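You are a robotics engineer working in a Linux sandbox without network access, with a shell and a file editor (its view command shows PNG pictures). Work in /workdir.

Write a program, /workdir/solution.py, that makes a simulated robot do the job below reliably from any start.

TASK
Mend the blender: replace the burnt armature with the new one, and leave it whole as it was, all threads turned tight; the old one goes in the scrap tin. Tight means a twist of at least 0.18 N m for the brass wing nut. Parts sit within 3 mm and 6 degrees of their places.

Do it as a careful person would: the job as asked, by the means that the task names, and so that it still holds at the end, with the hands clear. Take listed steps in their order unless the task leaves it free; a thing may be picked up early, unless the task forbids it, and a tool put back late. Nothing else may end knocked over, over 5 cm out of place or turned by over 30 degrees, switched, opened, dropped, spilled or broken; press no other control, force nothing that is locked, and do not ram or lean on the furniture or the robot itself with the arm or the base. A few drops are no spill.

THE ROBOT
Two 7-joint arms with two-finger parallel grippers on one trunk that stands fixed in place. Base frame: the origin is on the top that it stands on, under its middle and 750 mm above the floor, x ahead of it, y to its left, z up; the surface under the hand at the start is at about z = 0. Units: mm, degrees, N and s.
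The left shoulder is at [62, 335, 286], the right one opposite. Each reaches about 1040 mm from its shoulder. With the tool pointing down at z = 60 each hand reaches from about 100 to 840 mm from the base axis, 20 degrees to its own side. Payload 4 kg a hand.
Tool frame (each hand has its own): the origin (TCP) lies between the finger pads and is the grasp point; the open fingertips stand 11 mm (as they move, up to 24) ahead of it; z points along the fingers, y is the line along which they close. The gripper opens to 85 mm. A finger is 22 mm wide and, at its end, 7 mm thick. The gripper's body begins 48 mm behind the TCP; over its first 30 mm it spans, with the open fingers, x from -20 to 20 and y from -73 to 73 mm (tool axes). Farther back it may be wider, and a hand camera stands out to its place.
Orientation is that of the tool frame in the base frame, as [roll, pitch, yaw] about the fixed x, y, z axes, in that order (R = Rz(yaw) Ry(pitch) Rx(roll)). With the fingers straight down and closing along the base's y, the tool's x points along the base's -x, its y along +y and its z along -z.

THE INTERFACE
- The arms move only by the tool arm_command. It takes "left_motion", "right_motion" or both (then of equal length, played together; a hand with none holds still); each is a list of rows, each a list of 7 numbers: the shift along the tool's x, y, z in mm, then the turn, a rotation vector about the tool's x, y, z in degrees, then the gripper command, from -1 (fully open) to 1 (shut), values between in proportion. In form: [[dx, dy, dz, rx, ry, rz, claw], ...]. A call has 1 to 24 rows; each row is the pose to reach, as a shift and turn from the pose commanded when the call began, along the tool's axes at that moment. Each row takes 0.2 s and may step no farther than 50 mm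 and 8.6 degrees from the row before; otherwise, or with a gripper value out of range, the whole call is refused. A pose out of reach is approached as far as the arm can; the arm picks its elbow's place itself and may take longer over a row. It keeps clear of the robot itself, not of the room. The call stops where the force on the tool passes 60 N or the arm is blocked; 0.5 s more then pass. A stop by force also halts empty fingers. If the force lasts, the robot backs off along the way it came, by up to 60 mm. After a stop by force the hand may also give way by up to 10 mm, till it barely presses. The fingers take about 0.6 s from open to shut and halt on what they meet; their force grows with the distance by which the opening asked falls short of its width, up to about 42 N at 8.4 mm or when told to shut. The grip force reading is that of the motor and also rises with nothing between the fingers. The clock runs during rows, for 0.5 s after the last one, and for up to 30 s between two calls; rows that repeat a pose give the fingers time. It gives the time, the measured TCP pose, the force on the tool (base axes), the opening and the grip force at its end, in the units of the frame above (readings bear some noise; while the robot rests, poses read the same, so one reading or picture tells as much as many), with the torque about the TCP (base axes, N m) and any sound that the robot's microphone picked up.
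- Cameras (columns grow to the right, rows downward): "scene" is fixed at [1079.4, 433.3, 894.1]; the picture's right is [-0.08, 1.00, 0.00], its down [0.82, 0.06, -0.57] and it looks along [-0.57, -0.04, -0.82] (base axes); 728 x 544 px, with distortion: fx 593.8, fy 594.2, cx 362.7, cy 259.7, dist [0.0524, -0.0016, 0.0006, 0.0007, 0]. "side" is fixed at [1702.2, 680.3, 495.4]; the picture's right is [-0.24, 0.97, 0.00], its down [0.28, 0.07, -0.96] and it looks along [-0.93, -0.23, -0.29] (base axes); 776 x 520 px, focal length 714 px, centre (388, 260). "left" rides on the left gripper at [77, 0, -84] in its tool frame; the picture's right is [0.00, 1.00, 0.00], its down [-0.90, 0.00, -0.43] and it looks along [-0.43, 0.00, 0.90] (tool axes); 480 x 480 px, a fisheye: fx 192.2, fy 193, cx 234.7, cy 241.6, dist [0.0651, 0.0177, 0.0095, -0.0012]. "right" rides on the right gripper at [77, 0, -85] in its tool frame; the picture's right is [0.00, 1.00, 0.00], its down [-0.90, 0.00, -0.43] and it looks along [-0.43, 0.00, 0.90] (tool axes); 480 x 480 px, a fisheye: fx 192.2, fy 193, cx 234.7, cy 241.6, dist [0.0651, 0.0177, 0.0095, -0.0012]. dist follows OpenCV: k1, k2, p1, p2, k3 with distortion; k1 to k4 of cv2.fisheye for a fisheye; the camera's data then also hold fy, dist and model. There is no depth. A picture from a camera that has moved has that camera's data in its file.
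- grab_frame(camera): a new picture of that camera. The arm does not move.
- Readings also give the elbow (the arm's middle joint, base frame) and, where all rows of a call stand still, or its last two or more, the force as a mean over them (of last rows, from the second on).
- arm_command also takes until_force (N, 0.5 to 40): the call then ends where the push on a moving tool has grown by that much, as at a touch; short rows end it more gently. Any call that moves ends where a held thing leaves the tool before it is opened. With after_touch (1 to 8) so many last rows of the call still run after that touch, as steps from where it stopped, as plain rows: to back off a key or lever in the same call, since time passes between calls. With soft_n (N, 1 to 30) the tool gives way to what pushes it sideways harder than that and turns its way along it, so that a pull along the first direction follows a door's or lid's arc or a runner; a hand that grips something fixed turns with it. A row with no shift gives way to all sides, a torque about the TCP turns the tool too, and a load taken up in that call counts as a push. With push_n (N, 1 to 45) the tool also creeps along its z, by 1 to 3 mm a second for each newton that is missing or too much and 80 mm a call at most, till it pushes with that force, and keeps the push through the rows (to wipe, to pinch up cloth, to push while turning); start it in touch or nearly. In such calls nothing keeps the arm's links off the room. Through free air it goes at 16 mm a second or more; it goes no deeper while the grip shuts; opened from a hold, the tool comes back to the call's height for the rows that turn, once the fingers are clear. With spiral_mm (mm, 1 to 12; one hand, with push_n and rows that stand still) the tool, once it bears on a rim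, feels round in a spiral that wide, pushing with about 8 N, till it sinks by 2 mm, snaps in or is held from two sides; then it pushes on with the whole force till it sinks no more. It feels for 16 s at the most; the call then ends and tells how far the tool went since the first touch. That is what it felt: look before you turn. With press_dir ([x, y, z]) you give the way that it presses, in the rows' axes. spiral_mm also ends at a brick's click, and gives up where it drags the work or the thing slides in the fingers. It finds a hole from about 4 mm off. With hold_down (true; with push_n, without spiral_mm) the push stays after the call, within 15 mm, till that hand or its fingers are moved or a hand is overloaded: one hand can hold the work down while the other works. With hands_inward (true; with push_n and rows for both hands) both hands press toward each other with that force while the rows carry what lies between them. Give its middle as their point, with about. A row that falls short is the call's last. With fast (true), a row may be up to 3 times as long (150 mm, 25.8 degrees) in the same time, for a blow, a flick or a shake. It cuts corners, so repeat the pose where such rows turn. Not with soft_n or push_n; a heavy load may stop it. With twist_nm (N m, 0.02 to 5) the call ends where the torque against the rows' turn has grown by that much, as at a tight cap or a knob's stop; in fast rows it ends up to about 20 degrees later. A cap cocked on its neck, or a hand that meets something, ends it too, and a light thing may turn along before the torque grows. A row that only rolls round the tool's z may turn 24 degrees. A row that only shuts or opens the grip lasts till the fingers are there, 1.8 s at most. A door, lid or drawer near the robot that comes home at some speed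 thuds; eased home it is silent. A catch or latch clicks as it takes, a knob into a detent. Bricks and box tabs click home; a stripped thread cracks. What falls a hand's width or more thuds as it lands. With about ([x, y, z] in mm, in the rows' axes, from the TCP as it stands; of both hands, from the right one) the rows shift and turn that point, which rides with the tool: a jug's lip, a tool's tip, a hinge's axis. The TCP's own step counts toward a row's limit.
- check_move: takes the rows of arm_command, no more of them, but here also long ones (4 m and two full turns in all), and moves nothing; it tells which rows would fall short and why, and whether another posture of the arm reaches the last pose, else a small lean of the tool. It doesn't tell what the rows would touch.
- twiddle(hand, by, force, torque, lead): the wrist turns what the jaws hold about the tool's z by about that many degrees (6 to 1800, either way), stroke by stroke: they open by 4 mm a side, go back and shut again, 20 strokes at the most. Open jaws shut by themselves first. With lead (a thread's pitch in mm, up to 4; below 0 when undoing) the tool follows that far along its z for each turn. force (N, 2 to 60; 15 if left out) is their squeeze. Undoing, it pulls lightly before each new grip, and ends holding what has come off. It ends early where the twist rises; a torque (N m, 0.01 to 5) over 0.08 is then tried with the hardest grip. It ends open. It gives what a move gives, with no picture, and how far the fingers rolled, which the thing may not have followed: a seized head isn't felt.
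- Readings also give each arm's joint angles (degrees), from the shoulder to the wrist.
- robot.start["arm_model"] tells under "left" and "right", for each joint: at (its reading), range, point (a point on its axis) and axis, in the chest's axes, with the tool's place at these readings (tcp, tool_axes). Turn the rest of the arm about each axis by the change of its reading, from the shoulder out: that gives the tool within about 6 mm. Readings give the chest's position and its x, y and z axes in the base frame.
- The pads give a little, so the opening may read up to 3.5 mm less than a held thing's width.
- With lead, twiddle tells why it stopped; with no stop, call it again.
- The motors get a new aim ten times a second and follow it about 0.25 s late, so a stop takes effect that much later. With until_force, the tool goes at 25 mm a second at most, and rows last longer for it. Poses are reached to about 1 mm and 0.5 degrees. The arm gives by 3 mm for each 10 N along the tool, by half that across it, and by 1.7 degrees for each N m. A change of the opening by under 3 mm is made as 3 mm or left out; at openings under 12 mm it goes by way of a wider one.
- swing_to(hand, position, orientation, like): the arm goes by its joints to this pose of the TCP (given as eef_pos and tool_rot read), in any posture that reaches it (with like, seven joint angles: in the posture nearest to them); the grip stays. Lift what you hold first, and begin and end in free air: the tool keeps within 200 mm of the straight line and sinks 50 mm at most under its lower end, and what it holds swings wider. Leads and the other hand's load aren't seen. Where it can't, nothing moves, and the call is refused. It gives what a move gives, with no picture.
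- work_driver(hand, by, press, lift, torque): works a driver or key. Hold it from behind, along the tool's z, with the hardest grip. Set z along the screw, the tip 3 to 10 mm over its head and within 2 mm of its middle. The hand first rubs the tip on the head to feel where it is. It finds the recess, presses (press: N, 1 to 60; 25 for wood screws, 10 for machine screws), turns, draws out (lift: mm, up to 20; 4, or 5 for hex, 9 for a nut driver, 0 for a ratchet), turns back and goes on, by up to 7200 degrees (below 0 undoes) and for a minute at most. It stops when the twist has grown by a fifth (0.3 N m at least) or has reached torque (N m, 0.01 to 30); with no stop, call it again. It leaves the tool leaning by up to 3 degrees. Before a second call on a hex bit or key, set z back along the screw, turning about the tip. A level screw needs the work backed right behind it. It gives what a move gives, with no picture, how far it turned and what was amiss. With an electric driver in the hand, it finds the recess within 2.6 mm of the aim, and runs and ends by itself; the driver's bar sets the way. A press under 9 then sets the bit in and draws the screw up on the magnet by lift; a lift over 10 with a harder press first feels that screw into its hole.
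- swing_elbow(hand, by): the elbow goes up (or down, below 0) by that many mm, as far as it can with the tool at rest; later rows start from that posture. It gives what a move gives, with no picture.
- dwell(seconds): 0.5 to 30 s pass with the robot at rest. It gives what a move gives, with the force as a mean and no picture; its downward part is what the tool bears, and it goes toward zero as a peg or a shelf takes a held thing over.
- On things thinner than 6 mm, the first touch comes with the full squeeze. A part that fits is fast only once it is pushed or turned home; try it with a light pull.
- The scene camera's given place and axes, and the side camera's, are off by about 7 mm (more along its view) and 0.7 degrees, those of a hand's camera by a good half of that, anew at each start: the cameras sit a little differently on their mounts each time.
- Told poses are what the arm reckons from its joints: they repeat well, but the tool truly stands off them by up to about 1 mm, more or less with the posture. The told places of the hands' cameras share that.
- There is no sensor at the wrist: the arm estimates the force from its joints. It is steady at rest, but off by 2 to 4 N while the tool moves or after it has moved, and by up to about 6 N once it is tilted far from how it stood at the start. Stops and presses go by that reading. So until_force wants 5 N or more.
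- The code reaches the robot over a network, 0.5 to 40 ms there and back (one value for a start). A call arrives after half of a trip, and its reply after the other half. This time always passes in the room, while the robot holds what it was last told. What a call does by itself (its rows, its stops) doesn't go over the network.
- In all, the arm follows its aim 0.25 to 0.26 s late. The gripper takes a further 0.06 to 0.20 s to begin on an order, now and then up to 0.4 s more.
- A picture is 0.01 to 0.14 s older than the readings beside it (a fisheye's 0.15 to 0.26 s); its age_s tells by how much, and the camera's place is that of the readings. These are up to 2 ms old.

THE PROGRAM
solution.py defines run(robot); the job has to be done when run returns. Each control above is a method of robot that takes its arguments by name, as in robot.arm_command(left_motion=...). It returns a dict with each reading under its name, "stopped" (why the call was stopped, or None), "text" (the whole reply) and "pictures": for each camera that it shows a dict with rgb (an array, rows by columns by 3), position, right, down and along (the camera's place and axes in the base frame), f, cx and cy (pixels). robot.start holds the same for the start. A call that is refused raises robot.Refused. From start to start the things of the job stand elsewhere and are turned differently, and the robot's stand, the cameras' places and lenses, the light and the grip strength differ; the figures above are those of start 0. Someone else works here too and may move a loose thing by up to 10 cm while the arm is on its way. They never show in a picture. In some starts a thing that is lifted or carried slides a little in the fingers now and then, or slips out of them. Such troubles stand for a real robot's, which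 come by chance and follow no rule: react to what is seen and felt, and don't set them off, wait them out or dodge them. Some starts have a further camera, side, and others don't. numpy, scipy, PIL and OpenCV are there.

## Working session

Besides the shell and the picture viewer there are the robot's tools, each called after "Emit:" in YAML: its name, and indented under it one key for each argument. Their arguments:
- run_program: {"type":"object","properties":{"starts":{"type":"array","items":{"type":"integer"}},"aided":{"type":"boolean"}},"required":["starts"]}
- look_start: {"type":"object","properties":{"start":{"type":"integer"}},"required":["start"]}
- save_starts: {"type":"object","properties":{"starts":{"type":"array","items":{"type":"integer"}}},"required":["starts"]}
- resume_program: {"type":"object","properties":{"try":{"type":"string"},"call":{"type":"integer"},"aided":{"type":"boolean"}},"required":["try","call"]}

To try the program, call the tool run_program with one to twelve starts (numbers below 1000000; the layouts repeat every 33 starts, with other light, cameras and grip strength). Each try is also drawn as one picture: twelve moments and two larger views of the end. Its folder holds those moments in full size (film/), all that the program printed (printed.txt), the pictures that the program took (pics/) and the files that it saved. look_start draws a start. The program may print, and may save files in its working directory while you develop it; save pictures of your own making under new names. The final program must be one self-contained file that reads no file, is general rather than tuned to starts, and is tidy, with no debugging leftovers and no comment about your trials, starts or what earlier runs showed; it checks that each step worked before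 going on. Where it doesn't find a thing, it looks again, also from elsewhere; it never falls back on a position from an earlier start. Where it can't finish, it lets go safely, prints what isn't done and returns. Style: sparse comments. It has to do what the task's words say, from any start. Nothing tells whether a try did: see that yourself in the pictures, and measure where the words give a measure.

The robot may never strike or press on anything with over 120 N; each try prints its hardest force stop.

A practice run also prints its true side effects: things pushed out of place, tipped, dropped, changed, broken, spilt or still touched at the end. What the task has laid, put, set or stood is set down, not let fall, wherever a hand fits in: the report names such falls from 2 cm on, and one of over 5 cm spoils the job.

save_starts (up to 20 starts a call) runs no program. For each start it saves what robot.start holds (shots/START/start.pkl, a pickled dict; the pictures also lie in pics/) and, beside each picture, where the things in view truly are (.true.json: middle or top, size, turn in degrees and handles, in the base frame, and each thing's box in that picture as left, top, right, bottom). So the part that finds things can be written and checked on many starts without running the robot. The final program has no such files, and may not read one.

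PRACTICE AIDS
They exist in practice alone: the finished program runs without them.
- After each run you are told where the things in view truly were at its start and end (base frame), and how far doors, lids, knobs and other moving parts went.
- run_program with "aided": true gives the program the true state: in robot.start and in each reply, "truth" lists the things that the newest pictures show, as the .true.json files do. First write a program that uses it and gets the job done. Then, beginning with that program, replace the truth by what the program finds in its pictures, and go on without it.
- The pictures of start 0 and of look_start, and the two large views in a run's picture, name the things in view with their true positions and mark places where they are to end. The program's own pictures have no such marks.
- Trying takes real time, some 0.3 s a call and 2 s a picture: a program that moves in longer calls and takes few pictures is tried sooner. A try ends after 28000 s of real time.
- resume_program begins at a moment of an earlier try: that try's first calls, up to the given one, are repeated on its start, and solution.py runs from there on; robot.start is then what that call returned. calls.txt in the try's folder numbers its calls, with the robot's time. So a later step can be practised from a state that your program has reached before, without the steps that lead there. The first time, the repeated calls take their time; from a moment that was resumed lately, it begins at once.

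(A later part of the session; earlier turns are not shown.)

```bash
cd /workdir && sed -n 860,1400p dev/main.py
```

```text
                dict(at=self.above(end, height, lean), yaw=yaw, lean=lean), dict(at=end)]

    def travel(self, place, yaw, z=None, lean=UPRIGHT):
        arm = self.arm
        end = at_height(place, self.carry_height() if z is None else z)
        on_the_spot = np.allclose(arm.aim.at, end) and np.array_equal(lean, arm.aim.lean) and not arm.adrift
        if on_the_spot and self.route(end, yaw, lean)[1]['at'][2] <= end[2] + 10 and arm.go(yaw=yaw, spin=22.5):
            return
        for _ in range(2):
            if arm.play(self.route(end, yaw, lean)):
                return
            if arm.reply['stopped']:
                arm.go(hold=2)
                break
            arm.raise_elbow()
            arm.settle()
        raise Stuck('the arm does not get through')

    @staticmethod
    def above(point, z, lean=UPRIGHT):
        """The point at height z, shifted toward or away from the shoulder as far as the reach demands."""
        point = at_height(point, z)
        for _ in range(40):
            if not in_reach(point, tool_axes(0, lean)):
                point = point + np.sign(apart(point, SHOULDER) - 300) * 5 * heading(bearing(SHOULDER - point))
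        return point

    def hover(self, part, yaw):
        """Brings the hand over the part's seat; yaw is a function, as the motor may have been turned."""
        for _ in range(3):
            self.travel(self.seat(part), yaw())
            if self.check_motor():
                return
        raise Stuck('the motor does not stay put')

    def holds(self, part):
        return abs(self.arm.read('opening') - part.kind.width) < 2.5 and self.arm.read('grasp_force') > 4

    def grip(self, part, squeeze=LIGHT):
        """The part has to rest on something, as the jaws give for a moment when the grip is eased."""
        self.arm.go(opening=max(part.kind.width - squeeze, 0))
        return self.holds(part)

    def let_go(self, part, rise):
        self.arm.load = None
        self.arm.play([dict(opening=part.rest.opening), dict(at=self.arm.aim.at + rise * UP, step=12)])

    def touch(self, tcp):
        """Goes straight down until something is met; gives the height over where that was expected."""
        for force in (8, 10):
            self.arm.go(at=tcp - 5 * UP, step=3, until_force=force)
            if self.arm.position[2] < tcp[2] + 1.5:
                break
        return self.arm.position[2] - tcp[2]

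    def park(self, part):
        """Sets the held part down on a place that it sees to be bare, the new armature in its block."""
        arm, kind = self.arm, part.kind
        options = [[(arm.aim.yaw + spin - back, UPRIGHT) for back in (0, 2 * WING_LEAD * (kind is NUT))]
                   for spin in (0, -90, 90, -180, 180)]
        for _ in range(4):
            spot, yaw = (self.block, self.arm.middle(self.block)) if part is self.new else self.free_spot(part, options)[:2]
            tcp = spot + kind.grip * UP
            part.yaw += yaw - arm.aim.yaw
            self.travel(tcp, yaw)
            if part is self.new or self.is_bare(spot, kind.radius):
                if arm.go(at=tcp + 60 * UP) and arm.go(at=tcp + 20 * UP, step=5, until_force=12) and part.place is None:
                    self.offsets.append(self.seen_in_hand(part, WING_LEAD))
                if self.touch(tcp) < SLIDE:
                    part.place = spot
                    self.let_go(part, 35)
                    return
            self.obstacles[len(self.obstacles)] = spot + drum(kind.radius, 0, 30)
        raise Stuck(f'the {part.name} could not be set down')

    def is_bare(self, spot, radius):
        points = grid(spot, radius, 1)
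        amount, clear = self.look().sample(wood, points)
        arm = self.arm
        ahead = ((points - spot) @ arm.axes[:, 0] > -8) & (apart(points, spot) < radius)
        return np.mean((amount * clear)[ahead]) > 0.8

    def pick(self, part):
        """Takes the part from the bench, and takes it anew until it sits true in the fingers."""
        arm, kind = self.arm, part.kind
        bias = np.clip(np.median([offset for offset in self.offsets if np.isfinite(offset)] or 0), -2.5, 2.5)
        for attempt in range(8):
            if arm.load:
                return
            yaw, lean = self.plan_grip(part)
            near = part.place[2] + kind.grip + (48 if kind is ARMATURE else 35)
            arm.go(opening=kind.opening)
            self.travel(self.grip_point(kind, part.place, tool_axes(yaw, lean)), yaw, near, lean)
            seen = self.look().locate(kind.look, part.place, 12, 0.25)
            if seen.score < 0.55 or lean.any():
                self.stand_up(part)
                continue
            moved = apart(seen.place, part.place) > 5
            turned = nearest(seen.yaw - part.yaw, 0, 180) if kind.look.symmetry else 0
            self.note(part, seen)
            if moved or abs(turned) > 12:
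                continue
            tcp = part.place + bias * heading(yaw) + kind.grip * UP
            arm.go(at=at_height(tcp, near), yaw=yaw + turned, hold=1)
            arm.go(at=tcp, step=5, hold=1, until_force=12)
            if arm.position[2] > tcp[2] + 2 or not self.grip(part):
                self.let_go(part, near - arm.aim.at[2])
                continue
            arm.load = part
            if kind is ARMATURE:
                arm.go(at=tcp + 45 * UP, step=4)
                return
            arm.go(at=tcp + 20 * UP, step=10)
            if abs(self.seen_in_hand(part, -WING_LEAD) - bias) < 2.2 + attempt / 2:
                return
            self.park(part)
        raise Stuck(f'the {part.name} could not be picked up')

    # Stray parts

    def retrieve(self, part):
        """Gets back a part that has left the fingers: from the motor into the hand, or else onto its foot."""
        fell = self.arm.position
        self.arm.go(opening=part.rest.opening, hold=5)
        if apart(fell, self.seat(part)) < 30 and self.lift_off(part):
            return True
        if part is self.burnt and apart(fell, self.tin.place) < 150 and self.is_scrapped():
            return True
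        self.travel(self.motor.place, self.motor.yaw, 260)
        self.check_motor()
        part.place = fell
        self.stand_up(part)
        return True

    def stand_up(self, part):
        """Finds the part, and moves and turns it grip by grip until the hand can take it upright.

        An armature cannot stand on the bench: it is stood in the motor and taken from there.
        """
        for _ in range(8):
            self.find(part)
            rest = part.rest
            if not rest.tilt and self.from_plate(part.place) > min(rest.radius, 24) and not self.plan_grip(part)[1].any():
                return
            if rest is ARMATURE:
                break
            yaw = nearest(part.yaw, self.arm.middle(part.place), 180 if rest.tilt == -180 else 360)
            pose = yaw, leaning(yaw, rest.lean)
            turning = rest.tilt and self.fits(rest, part.place, *pose, widened(self.heights(part), 5))
            if not self.seize(part, *(pose if turning else self.plan_grip(part))):
                continue
            if turning and part.kind is ARMATURE:
                if self.stand_in_motor(part) and self.lift_off(part):
                    return
                break
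            self.lay_down(part, turning)
        raise Stuck(f'the {part.name} could not be stood up')

    def seize(self, part, yaw, lean):
        arm, rest = self.arm, part.rest
        tcp = self.grip_point(rest, part.place, tool_axes(yaw, lean))
        arm.go(opening=rest.opening)
        self.travel(tcp, yaw, tcp[2] + 45, lean)
        arm.settle()
        arm.go(at=tcp, step=4, hold=1, until_force=12)
        arm.go(opening=0)
        if arm.position[2] > tcp[2] + 10 or arm.read('opening') < 2.5:
            self.let_go(part, 45)
            return False
        arm.load = part
        part.foot = (part.place + turn(part.yaw) @ rest.foot - arm.position) @ arm.axes
        arm.go(at=arm.aim.at + 45 * UP, step=6)
        return True

    def lay_down(self, part, turning):
        """Sets a seized part down in the open: turned toward upright, or else handy for the grip that turns it."""
        arm, rest = self.arm, part.rest
        options = []
        for yaw in arm.middle(self.motor.place) + np.array([0, -30, 30, -60, 60, -90, 90, -120, 120]):
            again = nearest(part.yaw + yaw - arm.aim.yaw, arm.middle(self.motor.place), 360) if rest.tilt else yaw
            options.append([(yaw, leaning(yaw, min(rest.lean - rest.tilt, MAX_LEAN)))] if turning else
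                           [(yaw, turn(yaw - arm.aim.yaw) @ arm.aim.lean), (again, leaning(again, rest.lean))])
        if turning:
            part.rest = rest = rest._replace(grip=0)
        spot, yaw, lean = self.free_spot(part, options)
        tcp = self.grip_point(rest._replace(grip=0), spot, tool_axes(yaw, lean))
        self.travel(tcp, yaw, tcp[2] + 65, lean)
        self.touch(tcp)
        part.place = spot
        self.let_go(part, 45)

    def stand_in_motor(self, part):
        yaw = nearest(self.motor.yaw + 90, self.arm.middle(self.motor.place), 180)
        lean = leaning(yaw, part.rest.lean - part.rest.tilt)
        seat = self.on_motor(0, 0, ARMATURE.seat) - tool_axes(yaw, lean) @ part.foot
        self.travel(seat, yaw, lean=lean)
        if not self.insert(part, seat):
            return False
        self.let_go(part, 90)
        return True

    # Taking apart

    def take_off(self, part):
        get = self.lift_off
        for _ in range(6):
            try:
                if get(part):
                    if self.arm.load:
                        self.scrap(part) if part is self.burnt else self.park(part)
                    return
            except Slipped:
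                get = self.retrieve
        raise Stuck(f'the {part.name} does not come off')

    def lift_off(self, part):
        arm, part.rest = self.arm, part.kind
        arm.go(opening=part.kind.opening)
        self.hover(part, lambda: self.motor.yaw)
        if not (self.unscrew(part) if part.kind is NUT else self.pull_off(part)):
            self.let_go(part, HOVER_Z - arm.aim.at[2])
            return False
        arm.load = part
        arm.go(at=at_height(arm.aim.at, self.carry_height()), step=7)
        return True

    def pull_off(self, part):
        arm, seat = self.arm, self.seat(part)
        part.yaw = arm.aim.yaw
        arm.go(at=seat, step=5, hold=1, until_force=12)
        if arm.position[2] > seat[2] + 2:
            return False
        if part.kind is COUPLER and self.grip(part, FIRM):
            arm.go(at=seat + 24 * UP, step=2, hold=3)
            if arm.read('ft_force')[2] < -9:
                arm.go(at=seat, step=2)
                return False
            arm.go(at=seat + PUSH_FIT * UP, step=4)
        return self.grip(part)

    def regrip(self, nut, yaw):
        """Lets go of the nut, turns the wrist back over its wings and takes it again."""
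        at, over = self.seat(nut) + nut.lift * UP, self.seat(nut) + (THREAD + 17) * UP
        self.arm.play([dict(opening=NUT.opening), dict(at=over, lean=UPRIGHT, step=9, hold=1),
                       dict(yaw=yaw, spin=22.5, hold=1)])
        self.arm.go(at=at, step=5, hold=1, until_force=14)
        return self.arm.position[2] < at[2] + 2 and self.grip(nut, FIRM)

    def wings(self, nut):
        """The yaw of a nut's wings on its stud, or None if it isn't there."""
        self.arm.go(opening=NUT.opening)
        self.hover(nut, lambda: nearest(self.motor.yaw + 180 * (nut.offset > 0), self.arm.middle(self.motor.place), 360))
        seen = self.look().locate(FITTED_NUT, self.on_motor(nut.offset, 0, NUT.seat + nut.lift), 3, 0.25)
        return seen.yaw if seen.score > 0.2 else None

    def unscrew(self, nut):
        arm, yaw = self.arm, None
        for _ in range(24):
            low, high = self.stroke()
            if yaw is None:
                wings = self.wings(nut)
                if wings is None:
                    return False
                yaw = nearest(wings + WING_LEAD, low + 70, 180)
            if not self.regrip(nut, yaw):
                yaw = None
                continue
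            at, before = arm.aim.at, arm.position[2]
            gain = PITCH * (high - yaw) / 360
            pull = 4 if nut.lift > THREAD - 0.8 else gain
            turned = arm.go(at=at + pull * UP, yaw=high, spin=20, hold=1)
            nut.lift, nut.yaw = min(nut.lift + gain, THREAD), high - WING_LEAD
            if turned and arm.position[2] - before > 2.2:
                arm.go(at=at + gain * UP)
                return self.grip(nut)
            yaw = low if turned else None
        return False

    def scrap(self, part):
        """Leans the armature into a corner of the tin, which is too short for it to lie in."""
        arm = self.arm
        for _ in range(4):
            corner, yaw, lean, rest = self.plan_scrap(part)
            self.travel(rest - 10 * heading(corner), yaw, rest[2] + 85, lean)
            if self.tin_stands():
                arm.go(at=rest + 10 * UP - 5 * heading(corner), step=5, until_force=12)
                if self.tin_stands():
                    arm.go(at=at_height(arm.aim.at, rest[2] - 8), step=2, until_force=8)
                    if arm.position[2] < rest[2] + 16:
                        arm.load = None
                        back = -tool_axes(yaw, lean)[:, 2]
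                        arm.play([dict(opening=14), dict(opening=30, hold=2), dict(at=arm.aim.at + 60 * back, step=10)])
                        self.is_scrapped()
                        return
            arm.go(at=at_height(arm.aim.at, rest[2] + 85), step=10)
            self.find_tin()
        raise Stuck('the burnt armature does not go into the tin')

    def plan_scrap(self, part):
        home = bearing(SHOULDER - self.tin.place)
        heights = widened(self.heights(part), 5)
        corners = [nearest(self.tin.yaw + 45 + 90 * k, home, 360) for k in range(4)]
        for corner in sorted(corners, key=lambda corner: abs(corner - home)):
            lean = leaning(corner, 32)
            yaw = nearest(corner + 45, self.arm.middle(self.tin.place), 90)
            axes = tool_axes(yaw, lean)
            rest = self.tin.place - 14 * heading(corner) + TIN_FLOOR * UP - ARMATURE.grip * axes[:, 2]
            if in_reach(rest + 85 * UP, axes) and self.bench.clearance(heights, rest, axes, ARMATURE.opening) > -15:
                return corner, yaw, lean, rest
        raise Stuck('the hand cannot get at the tin')

    def tin_stands(self):
        seen = self.look().locate(TIN, self.tin.place, 25, 1)
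        return seen.score > 0.4 and apart(seen.place, self.tin.place) < 9

    def is_scrapped(self):
        yaw = self.arm.middle(self.tin.place)
        view = self.look_from(self.tin.place + 85 * heading(yaw), yaw, HOVER_Z)
        if view.locate(SCRAP, self.tin.place, 30, 1).score < 0.3:
            return False
        self.obstacles['scrap'] = self.tin.place + drum(70, 100, 125)
        return True

    # Putting together

    def put_on(self, part):
        arm, kind, astray = self.arm, part.kind, False
        for _ in range(6):
            try:
                if astray:
                    self.retrieve(part)
                self.pick(part)
                held_at = arm.aim.yaw
                self.hover(part, lambda: self.stroke()[1] if kind is NUT else self.motor.yaw)
                part.yaw += arm.aim.yaw - held_at
                astray = self.holds(part) and self.insert(part, self.seat(part))
                if not astray:
                    self.park(part)
                    continue
                part.place = arm.load = None
                if self.screw_down(part) if kind is NUT else self.press_home(part):
                    return
            except Slipped:
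                astray = True
        raise Stuck(f'the {part.name} does not go on')

    def insert(self, part, seat):
        """Lowers the held part to its seat; where it lands on something, tries again a little aside."""
        arm, kind = self.arm, part.kind
        top, slack = (STUD_TOP, 2.2) if kind is NUT else (STATOR_TOP + 6, 5) if kind is ARMATURE else (SHAFT_TOP, 13)
        clear = seat[2] + top - kind.seat + 6
        seat = seat + THREAD * UP * (kind is NUT)
        nudges = [(0, 0)] + [(radius, angle) for radius in (1.3, 2.6) for angle in (0, 180, 90, 270)]
        for radius, angle in nudges:
            aim = seat + radius * heading(arm.aim.yaw + angle)
            arm.go(at=at_height(aim, clear), step=5, hold=1, until_force=12)
            for force in (9, 22, 22) if kind is COUPLER else (9, 12, 12):
                if force > 12:
                    self.grip(part, FIRM)
                arm.go(at=aim - UP * (force * 0.3 + 1.5), step=3, until_force=force)
                if arm.position[2] < seat[2] + 1.2:
                    break
                aim = at_height(arm.position, seat[2]) if apart(arm.position, seat) < 4 else aim
            if arm.position[2] < seat[2] + slack:
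                return self.holds(part)
            arm.go(at=at_height(arm.aim.at, max(clear, arm.position[2] + 4)), step=6)
            arm.settle()
        return False

    def screw_down(self, nut):
        """Turns the nut down its stud; True if it comes tight at the thread's end."""
        arm, tight = self.arm, False
        self.grip(nut, FIRM)
        arm.go(at=at_height(arm.aim.at, arm.position[2] - 3))
        for stroke in range(18):
            low, high = self.stroke()
            nut.lift = max(THREAD - stroke * PITCH / 2, 0)
            if stroke and not self.regrip(nut, high):
                wings = self.wings(nut)
                if wings is None or not self.regrip(nut, nearest(wings - WING_LEAD, high - 70, 180)):
                    break
            spin, limit = (15, 0.6) if nut.lift > 0.7 else (4, 0.45)
            for _ in range(12):
                lower = arm.aim.at - UP * PITCH * (arm.aim.yaw - low) / 360
                if tight or arm.go(at=lower, yaw=low, spin=spin, twist_nm=limit):
                    break
                tight = self.tighten(low)
            if tight:
                break
        self.let_go(nut, HOVER_Z - arm.aim.at[2])
        return tight and nut.lift < 2.4

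    def tighten(self, low):
        """Turns on in small steps while the twist grows; False if the nut still runs free."""
        twists = []
        while len(twists) < 16 and self.arm.aim.yaw > low - 35:
            self.arm.go(yaw=self.arm.aim.yaw - 3, spin=1.5)
            twists.append(self.arm.twist())
            if len(twists) >= 3 and np.mean(twists[-3:]) > TIGHT_NM - 0.04:
                return True
            if len(twists) >= 6 and np.mean(twists[-3:]) < 0.2:
                break
        return False

    def press_home(self, part):
        """Lets go and presses on the part's top with the fingertips; True if that is at its proper height."""
        arm, kind = self.arm, part.kind
        top = self.on_motor(0, 0, kind.seat + kind.height + PRESSING_REACH)
        self.let_go(part, top[2] + 18 - arm.aim.at[2])
        arm.go(at=top + 18 * UP)
        arm.settle()
        arm.go(opening=12 if kind.seat + kind.height < SHAFT_TOP else 0)
        proud = self.touch(top)
        if kind is COUPLER:
            arm.go(at=top - 28 * UP, step=1.5, until_force=40)
            proud = arm.position[2] - top[2]
        arm.go(at=top + 8 * UP, step=6)
        return abs(proud) < 2.5

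    def withdraw(self):
        """Sets down whatever is still held and takes the hand clear."""
        arm = self.arm
        if arm.load:
            with suppress(Stuck, Slipped, self.robot.Refused):
                self.park(arm.load)
        if arm.load:
            grip, arm.load = arm.load.kind.grip, None
            self.touch(at_height(arm.aim.at, grip))
        arm.go(opening=max(arm.aim.opening, min(float(arm.read('opening')) + 10, 85)))
        arm.go(at=self.above(arm.aim.at, max(arm.aim.at[2], 300), arm.aim.lean), step=15)


def run(robot):
    repair = Repair(robot)
    steps = repair.steps()
    try:
        while steps:
            _, step, arguments = steps[0]
            step(*arguments)
            steps.pop(0)
        print('The blender is mended.')
    except (Stuck, Slipped, robot.Refused) as trouble:
        print(f'Stopped: {trouble}. Not done: {"; ".join(name for name, _, _ in steps)}.')
    with suppress(robot.Refused):
        repair.withdraw()
```

```bash
cd /workdir && cat dev/x3.py && cat dev/hooks.py && cat dev/build.sh && cat dev/evs.sh && cat dev/lg.sh && cat dev/ed.py && cat dev/data.py
```

```text
import zlib
RNG=[None]; DONE=set()
def drop(s,part):
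    arm,kind=s.arm,part.kind; DONE.add(part.name)
    if RNG[0] is None: RNG[0]=np.random.default_rng(zlib.crc32(s.robot.start['pictures']['left']['rgb'].tobytes()))
    rng=RNG[0]
    m=arm.middle(s.motor.place); keep=part.rest; part.rest=kind._replace(radius=30)
    spot,yaw,_=s.free_spot(part,[[(m+a,UPRIGHT)] for a in rng.uniform(-80,80,3)]); part.rest=keep
    if rng.random()<0.3 and kind is not ARMATURE: spot=s.on_motor(-95,rng.uniform(-40,20),0)
    toward=m+rng.uniform(-70,70)
    by=rng.uniform(10,25) if kind is ARMATURE else 20 if kind is BRACKET else rng.uniform(35,60)
    lean=leaning(toward,by); z=kind.grip+rng.uniform(15,70)*(0.2 if kind is ARMATURE else 1); H=widened(s.heights(part),15)
    while s.bench.clearance(H,at_height(spot,z),tool_axes(yaw,lean),kind.opening+10)<5: z+=5
    s.travel(spot,yaw,z,lean)
    arm.load=None; arm.go(opening=kind.opening+10); arm.go(at=arm.aim.at+60*UP); log('DROP',part.name,'%.0f %.0f'%(by,z),spot)
    raise Slipped('dropped')
_park,_scrap,_hover=Repair.park,Repair.scrap,Repair.hover
Repair.park=lambda s,p:_park(s,p) if p.name in DONE else drop(s,p)
Repair.scrap=lambda s,p:_scrap(s,p) if p.name in DONE else drop(s,p)
Repair.hover=lambda s,p,y:_hover(s,p,y) if p is not s.new or p.name in DONE else drop(s,p)
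_steps=Repair.steps
def guard(s,f,a):
    try: f(*a); log('RESULT ok',a[0].name)
    except (Stuck,Slipped,s.robot.Refused) as e:
        log('RESULT FAILED',a[0].name,repr(e)); builtins.print('FAILED',e); s.withdraw(); s.arm.go(lean=UPRIGHT)
Repair.steps=lambda s:_steps(s)[:3]+[(n,guard,(s,f,a)) for n,f,a in _steps(s)[3:11]]


# ---- development hooks ----
import pickle, builtins, traceback, time
np.set_printoptions(suppress=True, precision=1, linewidth=250)
REC=[]; CALLS=[]; STACK=[]; NOW=[0]
def log(*a):
    with open('log.txt','a') as f: builtins.print('%6.1f'%NOW[0],' '*len(STACK),*a,file=f)
def fmt(x):
    if isinstance(x,Part): return x.name
    if isinstance(x,Sighting): return '<%.2f %s %.1f>'%x
    if isinstance(x,(tuple,list)): return '('+','.join(fmt(y) for y in x[:5])+')'
    if isinstance(x,float): return '%.2f'%x
    if isinstance(x,Look): return x.colour.__name__
    if isinstance(x,View) or callable(x): return '.'
    return str(x)
def wrap(cls,name,quiet=False):
    f=getattr(cls,name)
    def g(s,*a,**k):
        d=name+' '+' '.join(x.colour.__name__ if isinstance(x,Look) else fmt(x) for x in a)
        if not quiet: log('>',d)
        mute=bool(STACK) and STACK[-1].startswith(('search','motor_'))
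        STACK.append(d)
        try: r=f(s,*a,**k)
        except Exception as e: STACK.pop(); log('EXC',name,repr(e)); raise
        STACK.pop()
        if r is not None and not mute: log('=',d if quiet else name,fmt(r))
        if name=='find': log('FOUND',a[0].name,a[0].rest.tilt,a[0].place,'%.0f'%a[0].yaw,'TRUE',[(t['centre'],t['tilt']) for t in REC[-1]['truth'] or [] if a[0].name.split()[-1] in t['name'] and apart(np.array(t['centre']),a[0].place)<70])
        if name=='measure_motor': log('MOTOR',fmt(s.motor),s.mount.round(2).tolist())
        return r
    setattr(cls,name,g)
for n in 'find_motor measure_motor find_tin find park pick take_off unscrew scrap put_on insert screw_down tighten press_home withdraw retrieve stand_up seize lay_down stand_in_motor lift_off find_spare is_scrapped'.split():
    if hasattr(Repair,n): wrap(Repair,n)
for n in 'check_motor seen_in_hand free_spot plan_grip plan_scrap is_bare tin_stands wings touch'.split():
    if hasattr(Repair,n): wrap(Repair,n,True)
for n in 'locate search'.split(): wrap(View,n,True)
class Spy:
    def __init__(s,r): s._r=r; s.start=r.start; s.Refused=r.Refused; s.last=r.start
    def __getattr__(s,n):
        def g(**k):
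            r=getattr(s._r,n)(**k)
            if n=='check_move': log('? check',r['text'][:150]); CALLS.append(dict(r))
            elif n=='grab_frame':
                pic=dict(r['pictures'][k['camera']]); pic['rgb']=cv2.imencode('.png',pic['rgb'])[1]; l=s.last
                REC.append(dict(tag=' / '.join(STACK),pic=pic,truth=r.get('truth'),pose=(np.array(l['left_eef_pos']),Rotation.from_euler('xyz',l['left_tool_rot'],degrees=True).as_matrix()),w=l['left_opening'],t=l['t'],mount=JOB[0].mount))
                log('. pic',len(REC)-1)
            else:
                s.last=r; NOW[0]=r['t']; CALLS.append({a:b for a,b in r.items() if a!='pictures'})
                ex=[x for x in r['text'].split('\n') if x and not x.startswith(('t:','left_','right_','chest','left joints','right joints','stops so')) and 'as was asked' not in x and 'amount asked' not in x]
                log('. #%d'%(len(CALLS)+len(REC)),n[:5],np.array(r['left_eef_pos']),'y%.0f'%((r['left_tool_rot'][2]+180)%360-360),'F',np.array(r['left_ft_force']),'Tz',r['left_wrist_torque'][2],'w',r['left_opening'],'g%.0f'%r['left_grasp_force'],'STOP' if r['stopped'] else '',*(['!!',ex] if ex else []))
            return r
        return g
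JOB=[]
_init=Repair.__init__
def _i(s,r): JOB[:]=[s]; _init(s,r)
Repair.__init__=_i
_run=run
def run(robot):
    try: _run(Spy(robot))
    except Exception: log(traceback.format_exc()); builtins.print(traceback.format_exc()[-600:])
    finally: pickle.dump((REC,CALLS,dict(robot.start)),open('rec.pkl','wb'))
#!/bin/sh
# build.sh [extra.py]: solution.py = main.py + hooks (+ extra); build.sh clean: final file
cd /workdir/dev
if [ "$1" = clean ]; then cp main.py ../solution.py; else cat main.py hooks.py "$@" > ../solution.py; fi
python -m py_compile ../solution.py
#!/bin/sh
# unusual events of a batch
for d in /workdir/runs/$1_start*; do echo "== ${d##*/}"; awk '/> (take_off|put_on)/{cur=$0; sub(/.*> /,"",cur)} /left the tool|heard|EXC|> find |> recover|check_motor +False|is_bare.*False|= (insert|screw_down|press_home|unscrew) False|tin_stands +False|Traceback/{l=$0; gsub(/ +/," ",l); sub(/F \[[^]]*\] Tz [^ ]*/,"",l); if (l !~ /find new arm/ || $1>80) print "  ("cur")" substr(l,1,120)}' $d/log.txt | head -${2:-8}; done
#!/bin/sh
# lg.sh run 'from-regex' nlines
sed -n "/$2/,\$p" /workdir/runs/$1/log.txt | sed 's/  */ /g; s/\[ /[/g; s/ \]/]/g; s/arm_c //' | cut -c1-${4:-170} | head -$3
def edit(*pairs,file='/workdir/dev/main.py'):
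    s=open(file).read()
    for a,b in pairs:
        assert s.count(a)==1,(s.count(a),a)
        s=s.replace(a,b)
    open(file,'w').write(s)
def func(name,new,file='/workdir/dev/main.py'):
    import re
    s=open(file).read()
    m=list(re.finditer(r'^( *)def %s\('%name,s,re.M)); assert len(m)==1,(name,len(m)); m=m[0]
    e=re.compile(r'\n+^ {0,%d}\S'%len(m[1]),re.M).search(s,m.end())
    open(file,'w').write(s[:m.start()]+new.strip('\n')+(s[e.start():] if e else '\n'))
import pickle,glob,cv2,numpy as np
np.set_printoptions(suppress=True,precision=2,linewidth=200)
def load(d):
    rec,calls=pickle.load(open(d+"/rec.pkl","rb"))[:2]
    for r in rec:
        if r['pic']['rgb'].ndim<3: r['pic']['rgb']=cv2.imdecode(r['pic']['rgb'],1)
    return rec
def runs(pat='01[23]'): return sorted(glob.glob(f'/workdir/runs/{pat}_start*'),key=lambda d:int(d.split('start')[-1]))
def tile(ims,cols,name):
    h=max(i.shape[0] for i in ims); w=max(i.shape[1] for i in ims)
    m=np.zeros((h*((len(ims)+cols-1)//cols),w*cols,3),np.uint8)
    for k,i in enumerate(ims):
        if i.ndim==2: i=np.dstack([i]*3)
        m[k//cols*h:k//cols*h+i.shape[0],k%cols*w:k%cols*w+i.shape[1]]=np.clip(i,0,255)
    cv2.imwrite('/workdir/pics/'+name,m[...,::-1])
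```

```bash
cd /workdir && ls runs | tail -20; for s in 0 1; do echo == $s; grep -E 'DROP|FOUND|RESULT|EXC' runs/021_start$s*/log.txt | cut -c1-230; done
```

```text
019_start4
019_start5
019_start6
019_start7
020_start100
020_start101
020_start102
020_start103
020_start104
020_start105
020_start106
020_start107
020_start17
020_start22
020_start24
020_start25
021_start0
021_start1
021_start2
021_start3
== 0
  74.2   DROP jar coupler 46 82 [464.7 549.5   0. ]
 111.6     FOUND jar coupler -180 [494.1 504.7   0. ] -314 TRUE [([494.0, 505.0, 12.0], 180)]
 181.9     FOUND jar coupler -180 [505.6 511.2   0. ] -353 TRUE [([505.0, 511.0, 12.0], 180)]
 254.9     FOUND jar coupler -180 [502.2 404.5   0. ] -305 TRUE []
 322.8     FOUND jar coupler -180 [645.2 390.    0. ] -348 TRUE []
 390.7     FOUND jar coupler -180 [636.7 369.5   0. ] -337 TRUE [([637.0, 369.0, 12.0], 180)]
 411.2     EXC lay_down Slipped('a part has slipped out of the fingers')
 411.2    EXC stand_up Slipped('a part has slipped out of the fingers')
 411.2   EXC retrieve Slipped('a part has slipped out of the fingers')
 445.6     FOUND jar coupler 0 [607.2 379.7   0. ] -337 TRUE [([607.0, 379.0, 12.0], 0)]
 445.6  RESULT ok jar coupler
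 465.1   DROP water slinger 43 199 [669.7 553.9   0. ]
 501.6     EXC find Stuck('the water slinger is nowhere to be seen')
 501.6    EXC stand_up Stuck('the water slinger is nowhere to be seen')
 501.6   EXC retrieve Stuck('the water slinger is nowhere to be seen')
 501.6  EXC take_off Stuck('the water slinger is nowhere to be seen')
 501.6  RESULT FAILED water slinger Stuck('the water slinger is nowhere to be seen')
 646.4   DROP first wing nut 46 47 [464.7 549.5   0. ]
 745.6     FOUND first wing nut 0 [469.3 572.7   0. ] -215 TRUE [([469.0, 573.0, 8.0], 0)]
 745.6  RESULT ok first wing nut
 887.6   DROP second wing nut 38 166 [489.7 394.5   0. ]
 923.7     FOUND second wing nut 0 [552.3 368.9   0. ] -212 TRUE [([552.0, 369.0, 8.0], 0)]
 923.7  RESULT ok second wing nut
 947.9   DROP top bracket 20 292 [636.1 587.4   0. ]
 984.7     EXC find Stuck('the arm does not get through')
 984.7    EXC stand_up Stuck('the arm does not get through')
 984.7   EXC retrieve Stuck('the arm does not get through')
 984.7  EXC take_off Stuck('the arm does not get through')
 984.7  RESULT FAILED top bracket Stuck('the arm does not get through')
1006.7   DROP cooling fan 35 97 [474.7 409.5   0. ]
1040.7     FOUND cooling fan 0 [497.5 400.7   0. ] -135 TRUE []
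1040.7  RESULT ok cooling fan
1066.2   DROP burnt armature 21 128 [434.7 494.5   0. ]
1100.6     FOUND burnt armature 90 [355.6 488.9   0. ] -187 TRUE []
1165.3     FOUND burnt armature 90 [526.7 368.5   0. ] -253 TRUE []
1165.3     EXC plan_grip Stuck('the hand cannot get at the burnt armature')
1165.3    EXC stand_up Stuck('the hand cannot get at the burnt armature')
1165.3   EXC retrieve Stuck('the hand cannot get at the burnt armature')
1165.3  EXC take_off Stuck('the hand cannot get at the burnt armature')
1165.3  RESULT FAILED burnt armature Stuck('the hand cannot get at the burnt armature')
1191.7   DROP new armature 10 129 [434.7 494.5   0. ]
1225.8     FOUND new armature 90 [526.5 369.    0. ] -253 TRUE []
1225.8     EXC plan_grip Stuck('the hand cannot get at the new armature')
1225.8    EXC stand_up Stuck('the hand cannot get at the new armature')
1225.8   EXC retrieve Stuck('the hand cannot get at the new armature')
1225.8  EXC put_on Stuck('the hand cannot get at the new armature')
1225.8  RESULT FAILED new armature Stuck('the hand cannot get at the new armature')
== 1
  74.2   DROP jar coupler 56 175 [635.  587.6   0. ]
 108.3     FOUND jar coupler -90 [669.5 580.    0. ] 280 TRUE [([669.0, 582.0, 16.0], 90)]
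 174.9     FOUND jar coupler -90 [639.8 378.5   0. ] 438 TRUE [([640.0, 377.0, 16.0], 90)]
 242.2     FOUND jar coupler 0 [636.8 373.5   0. ] 438 TRUE [([637.0, 374.0, 12.0], 0)]
 242.2  RESULT ok jar coupler
 264.2   DROP water slinger 41 194 [654.2 568.8   0. ]
 298.0     FOUND water slinger 0 [669.2 693.    0. ] 226 TRUE [([669.0, 693.0, 5.0], 0)]
 358.8     FOUND water slinger 0 [514.8 584.    0. ] 226 TRUE [([515.0, 584.0, 5.0], 0)]
 358.8  RESULT ok water slinger
 501.5   DROP first wing nut 35 57 [494.8 389.    0. ]
 542.8     FOUND first wing nut 0 [497.7 401.9   0. ] 283 TRUE [([498.0, 402.0, 8.0], 0)]
 542.8  RESULT ok first wing nut
 682.2   DROP second wing nut 43 194 [641.4 581.3   0. ]
 720.0     FOUND second wing nut -90 [514.6 607.4   0. ] 122 TRUE [([513.0, 609.0, 6.0], 90)]
 767.2     FOUND second wing nut -90 [502.6 600.9   0. ] 131 TRUE [([501.0, 603.0, 6.0], 90)]
 831.7     FOUND second wing nut -90 [461.8 513.5   0. ] -42 TRUE [([463.0, 512.0, 6.0], 90)]
 900.2     FOUND second wing nut 0 [452.3 493.    0. ] -31 TRUE [([452.0, 493.0, 8.0], 0)]
 900.2  RESULT ok second wing nut
 923.7   DROP top bracket 20 142 [636.5 586.1   0. ]
 960.1     FOUND top bracket -80 [627.8 679.7   0. ] 139 TRUE [([609.0, 696.0, 11.0], 80)]
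1027.0     FOUND top bracket -80 [542.8 317.    0. ] 198 TRUE [([518.0, 309.0, 11.0], 80)]
1094.3     FOUND top bracket 0 [545.3 314.5   0. ] 137 TRUE [([545.0, 314.0, 24.0], 0)]
1094.3  RESULT ok top bracket
1119.9   DROP cooling fan 49 109 [574.8 644.    0. ]
1154.2     FOUND cooling fan -180 [627.6 658.1   0. ] 357 TRUE []
1208.6     FOUND cooling fan -180 [553.6 641.1   0. ] 353 TRUE []
1268.8     FOUND cooling fan -180 [424.8 424.    0. ] 352 TRUE [([425.0, 424.0, 10.0], 180)]
1327.4     FOUND cooling fan -180 [424.8 424.    0. ] 362 TRUE [([425.0, 424.0, 10.0], 180)]
1392.0     FOUND cooling fan -180 [434.3 358.5   0. ] 383 TRUE []
1456.7     FOUND cooling fan -180 [434.3 359.    0. ] 374 TRUE []
1521.7     FOUND cooling fan -180 [434.3 359.    0. ] 374 TRUE [([434.0, 359.0, 10.0], 180)]
1586.5     FOUND cooling fan -180 [434.8 358.5   0. ] 359 TRUE []
1618.0    EXC stand_up Stuck('the cooling fan could not be stood up')
1618.0   EXC retrieve Stuck('the cooling fan could not be stood up')
1618.0  EXC take_off Stuck('the cooling fan could not be stood up')
1618.0  RESULT FAILED cooling fan Stuck('the cooling fan could not be stood up')
1645.7   DROP burnt armature 12 131 [574.8 644.    0. ]
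1678.8     FOUND burnt armature 90 [512.6 620.2   0. ] 261 TRUE [([516.0, 639.0, 20.0], 90)]
1733.4     FOUND burnt armature 90 [605.3 675.    0. ] 228 TRUE [([618.0, 689.0, 20.0], 90)]
1842.0    EXC stand_up Stuck('the burnt armature could not be stood up')
1842.0   EXC retrieve Stuck('the burnt armature could not be stood up')
1842.0  EXC take_off Stuck('the burnt armature could not be stood up')
1842.0  RESULT FAILED burnt armature Stuck('the burnt armature could not be stood up')
1880.2   DROP new armature 19 127 [574.8 644.    0. ]
1913.4     FOUND new armature 90 [620.6 614.2   0. ] 355 TRUE [([559.0, 621.0, 20.0], 90)]
1982.8     FOUND new armature 90 [457.3 328.5   0. ] 463 TRUE [([461.0, 310.0, 20.0], 90)]
1982.8     EXC plan_grip Stuck('the hand cannot get at the new armature')
1982.8    EXC stand_up Stuck('the hand cannot get at the new armature')
1982.8   EXC retrieve Stuck('the hand cannot get at the new armature')
1982.8  EXC put_on Stuck('the hand cannot get at the new armature')
1982.8  RESULT FAILED new armature Stuck('the hand cannot get at the new armature')
```

```bash
cd /workdir && cp dev/main.py dev/main_v3.py && dev/build.sh && for s in 2 3; do echo == $s; grep -E 'DROP|FOUND|RESULT|EXC' runs/021_start$s*/log.txt | grep -v -E 'EXC (retrieve|take_off|put_on|stand_up)' | cut -c1-200; done
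```

```text
== 2
  69.0   DROP jar coupler 39 172 [642.4 581.1   0. ]
 103.6     FOUND jar coupler -90 [729.9 568.7   0. ] -84 TRUE [([730.0, 568.0, 16.0], 90)]
 166.6     FOUND jar coupler -90 [455.6 503.3   0. ] -133 TRUE [([457.0, 504.0, 16.0], 90)]
 233.8     FOUND jar coupler -90 [655.6 394.3   0. ] -250 TRUE [([656.0, 393.0, 16.0], 90)]
 302.5     FOUND jar coupler 0 [652.6 384.3   0. ] -250 TRUE [([652.0, 384.0, 12.0], 0)]
 302.5  RESULT ok jar coupler
 324.7   DROP water slinger 52 178 [520.1 609.3   0. ]
 354.1     FOUND water slinger 0 [476.4 631.9   0. ] -135 TRUE [([476.0, 632.0, 5.0], 0)]
 354.1  RESULT ok water slinger
 490.4   DROP first wing nut 46 163 [480.1 404.3   0. ]
 525.4     FOUND first wing nut -128 [531.7 476.3   8. ] -109 TRUE [([532.0, 475.0, 14.0], 128)]
 525.4     EXC plan_grip Stuck('the hand cannot get at the first wing nut')
 525.4  RESULT FAILED first wing nut Stuck('the hand cannot get at the first wing nut')
 669.3   DROP second wing nut 55 193 [650.5 573.1   0. ]
 702.0     FOUND second wing nut -128 [682.8 590.8   0. ] -79 TRUE [([683.0, 589.0, 6.0], 128)]
 761.5     FOUND second wing nut -128 [512.6 567.8   0. ] -45 TRUE [([513.0, 567.0, 6.0], 128)]
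 824.2     FOUND second wing nut -128 [489.1 417.8   0. ] -135 TRUE [([488.0, 417.0, 6.0], 128)]
 890.0     FOUND second wing nut -128 [485.1 543.8   0. ] -70 TRUE [([485.0, 542.0, 6.0], 128)]
 953.3     FOUND second wing nut -128 [490.1 418.3   0. ] -138 TRUE [([489.0, 417.0, 6.0], 128)]
1019.1     FOUND second wing nut -128 [485.1 544.3   0. ] -70 TRUE [([485.0, 543.0, 6.0], 128)]
1081.8     FOUND second wing nut -128 [488.1 418.3   0. ] -127 TRUE [([487.0, 417.0, 6.0], 128)]
1147.5     FOUND second wing nut -128 [485.1 544.3   0. ] -70 TRUE [([485.0, 543.0, 6.0], 128)]
1176.0  RESULT FAILED second wing nut Stuck('the second wing nut could not be stood up')
1202.4   DROP top bracket 20 88 [560.1 639.3   0. ]
1239.3     FOUND top bracket -80 [547.7 605.9   0. ] -304 TRUE [([561.0, 626.0, 11.0], 80)]
1304.3     FOUND top bracket -80 [413.6 475.8   0. ] -134 TRUE [([396.0, 457.0, 11.0], 80)]
1371.3     FOUND top bracket 0 [414.6 471.8   0. ] -193 TRUE [([414.0, 472.0, 24.0], 0)]
1371.3  RESULT ok top bracket
1394.5   DROP cooling fan 47 166 [667.  556.7   0. ]
1426.6     FOUND cooling fan 0 [672.4 601.5   0. ] -135 TRUE [([672.0, 602.0, 10.0], 0)]
1426.6  RESULT ok cooling fan
1449.6   DROP burnt armature 12 130 [560.1 639.3   0. ]
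1481.2     FOUND burnt armature 90 [529.6 544.9   0. ] -107 TRUE [([535.0, 563.0, 20.0], 90)]
1539.9     FOUND burnt armature 90 [441.6 331.3   0. ] -103 TRUE [([445.0, 349.0, 20.0], 90)]
1662.8  RESULT FAILED burnt armature Stuck('the burnt armature could not be stood up')
1704.9   DROP new armature 11 131 [560.1 639.3   0. ]
1738.2     FOUND new armature 90 [536.4 657.8   0. ] -271 TRUE [([535.0, 640.0, 20.0], 90)]
1800.5     FOUND new armature 90 [551.1 638.8   0. ] -133 TRUE [([563.0, 653.0, 20.0], 90)]
1923.7  RESULT FAILED new armature Stuck('the new armature could not be stood up')
== 3
  70.6   DROP jar coupler 48 86 [530.3 604.2   0. ]
 107.8     FOUND jar coupler -90 [619.2 650.7   0. ] 172 TRUE [([620.0, 651.0, 16.0], 90)]
 170.1     FOUND jar coupler -90 [655.8 394.7   0. ] 107 TRUE [([656.0, 394.0, 16.0], 90)]
 233.7     FOUND jar coupler 0 [530.8 587.7   0. ] 107 TRUE [([530.0, 588.0, 12.0], 0)]
 233.7  RESULT ok jar coupler
 253.6   DROP water slinger 47 185 [653.1 570.8   0. ]
 285.7     FOUND water slinger 0 [859.9 561.5   0. ] 225 TRUE []
 346.5     FOUND water slinger 0 [471.8 528.2   0. ] 225 TRUE [([471.0, 528.0, 5.0], 180)]
 346.5  RESULT ok water slinger
 487.6   DROP first wing nut 47 140 [530.3 354.2   0. ]
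 523.0     FOUND first wing nut -90 [588.9 282.4   0. ] 397 TRUE [([590.0, 284.0, 6.0], 90)]
 586.8     FOUND first wing nut 0 [647.8 381.2   0. ] 478 TRUE [([648.0, 381.0, 8.0], 0)]
 586.8  RESULT ok first wing nut
 731.6   DROP second wing nut 44 133 [530.3 354.2   0. ]
 766.7     FOUND second wing nut -128 [567.6 327.5   0. ] 83 TRUE [([567.0, 329.0, 6.0], 128)]
 830.4     FOUND second wing nut -128 [594.3 354.2   0. ] 231 TRUE [([648.0, 381.0, 8.0], 0), ([593.0, 353.0, 6.0], 128)]
 895.2     FOUND second wing nut -128 [518.8 389.7   0. ] 286 TRUE [([519.0, 388.0, 6.0], 128)]
 953.3     FOUND second wing nut -128 [485.3 414.2   0. ] 257 TRUE [([484.0, 413.0, 6.0], 128)]
1016.5     FOUND second wing nut -128 [518.8 389.2   0. ] 287 TRUE [([519.0, 388.0, 6.0], 128)]
1077.4     FOUND second wing nut -128 [518.3 389.7   0. ] 290 TRUE [([518.0, 388.0, 6.0], 128)]
1135.8     FOUND second wing nut -128 [485.3 414.7   0. ] 258 TRUE [([484.0, 413.0, 6.0], 128)]
1198.7     FOUND second wing nut -128 [519.3 389.2   0. ] 286 TRUE [([519.0, 388.0, 6.0], 128)]
1223.3  RESULT FAILED second wing nut Stuck('the second wing nut could not be stood up')
1246.0   DROP top bracket 20 106 [540.3 344.2   0. ]
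1283.5     FOUND top bracket -80 [600.5 319.5   0. ] 151 TRUE [([578.0, 332.0, 11.0], 80)]
1352.2     FOUND top bracket 0 [554.3 315.7   0. ] 167 TRUE [([554.0, 316.0, 24.0], 0)]
1352.2  RESULT ok top bracket
1377.3  RESULT FAILED cooling fan Stuck('the arm does not get through')
1416.4   DROP burnt armature 21 127 [565.3 669.2   0. ]
1449.0     FOUND burnt armature 90 [510.2 591.8   0. ] 226 TRUE [([523.0, 606.0, 20.0], 90)]
1449.0     EXC plan_grip Stuck('the hand cannot get at the burnt armature')
1449.0  RESULT FAILED burnt armature Stuck('the hand cannot get at the burnt armature')
1477.7   DROP new armature 22 134 [565.3 669.2   0. ]
1510.9     FOUND new armature 90 [564.5 643.6   0. ] 396 TRUE [([512.0, 607.0, 20.0], 90)]
1570.2     FOUND new armature 90 [344.8 417.7   0. ] 407 TRUE [([300.0, 371.0, 20.0], 90)]
1679.0  RESULT FAILED new armature Stuck('the new armature could not be stood up')
```

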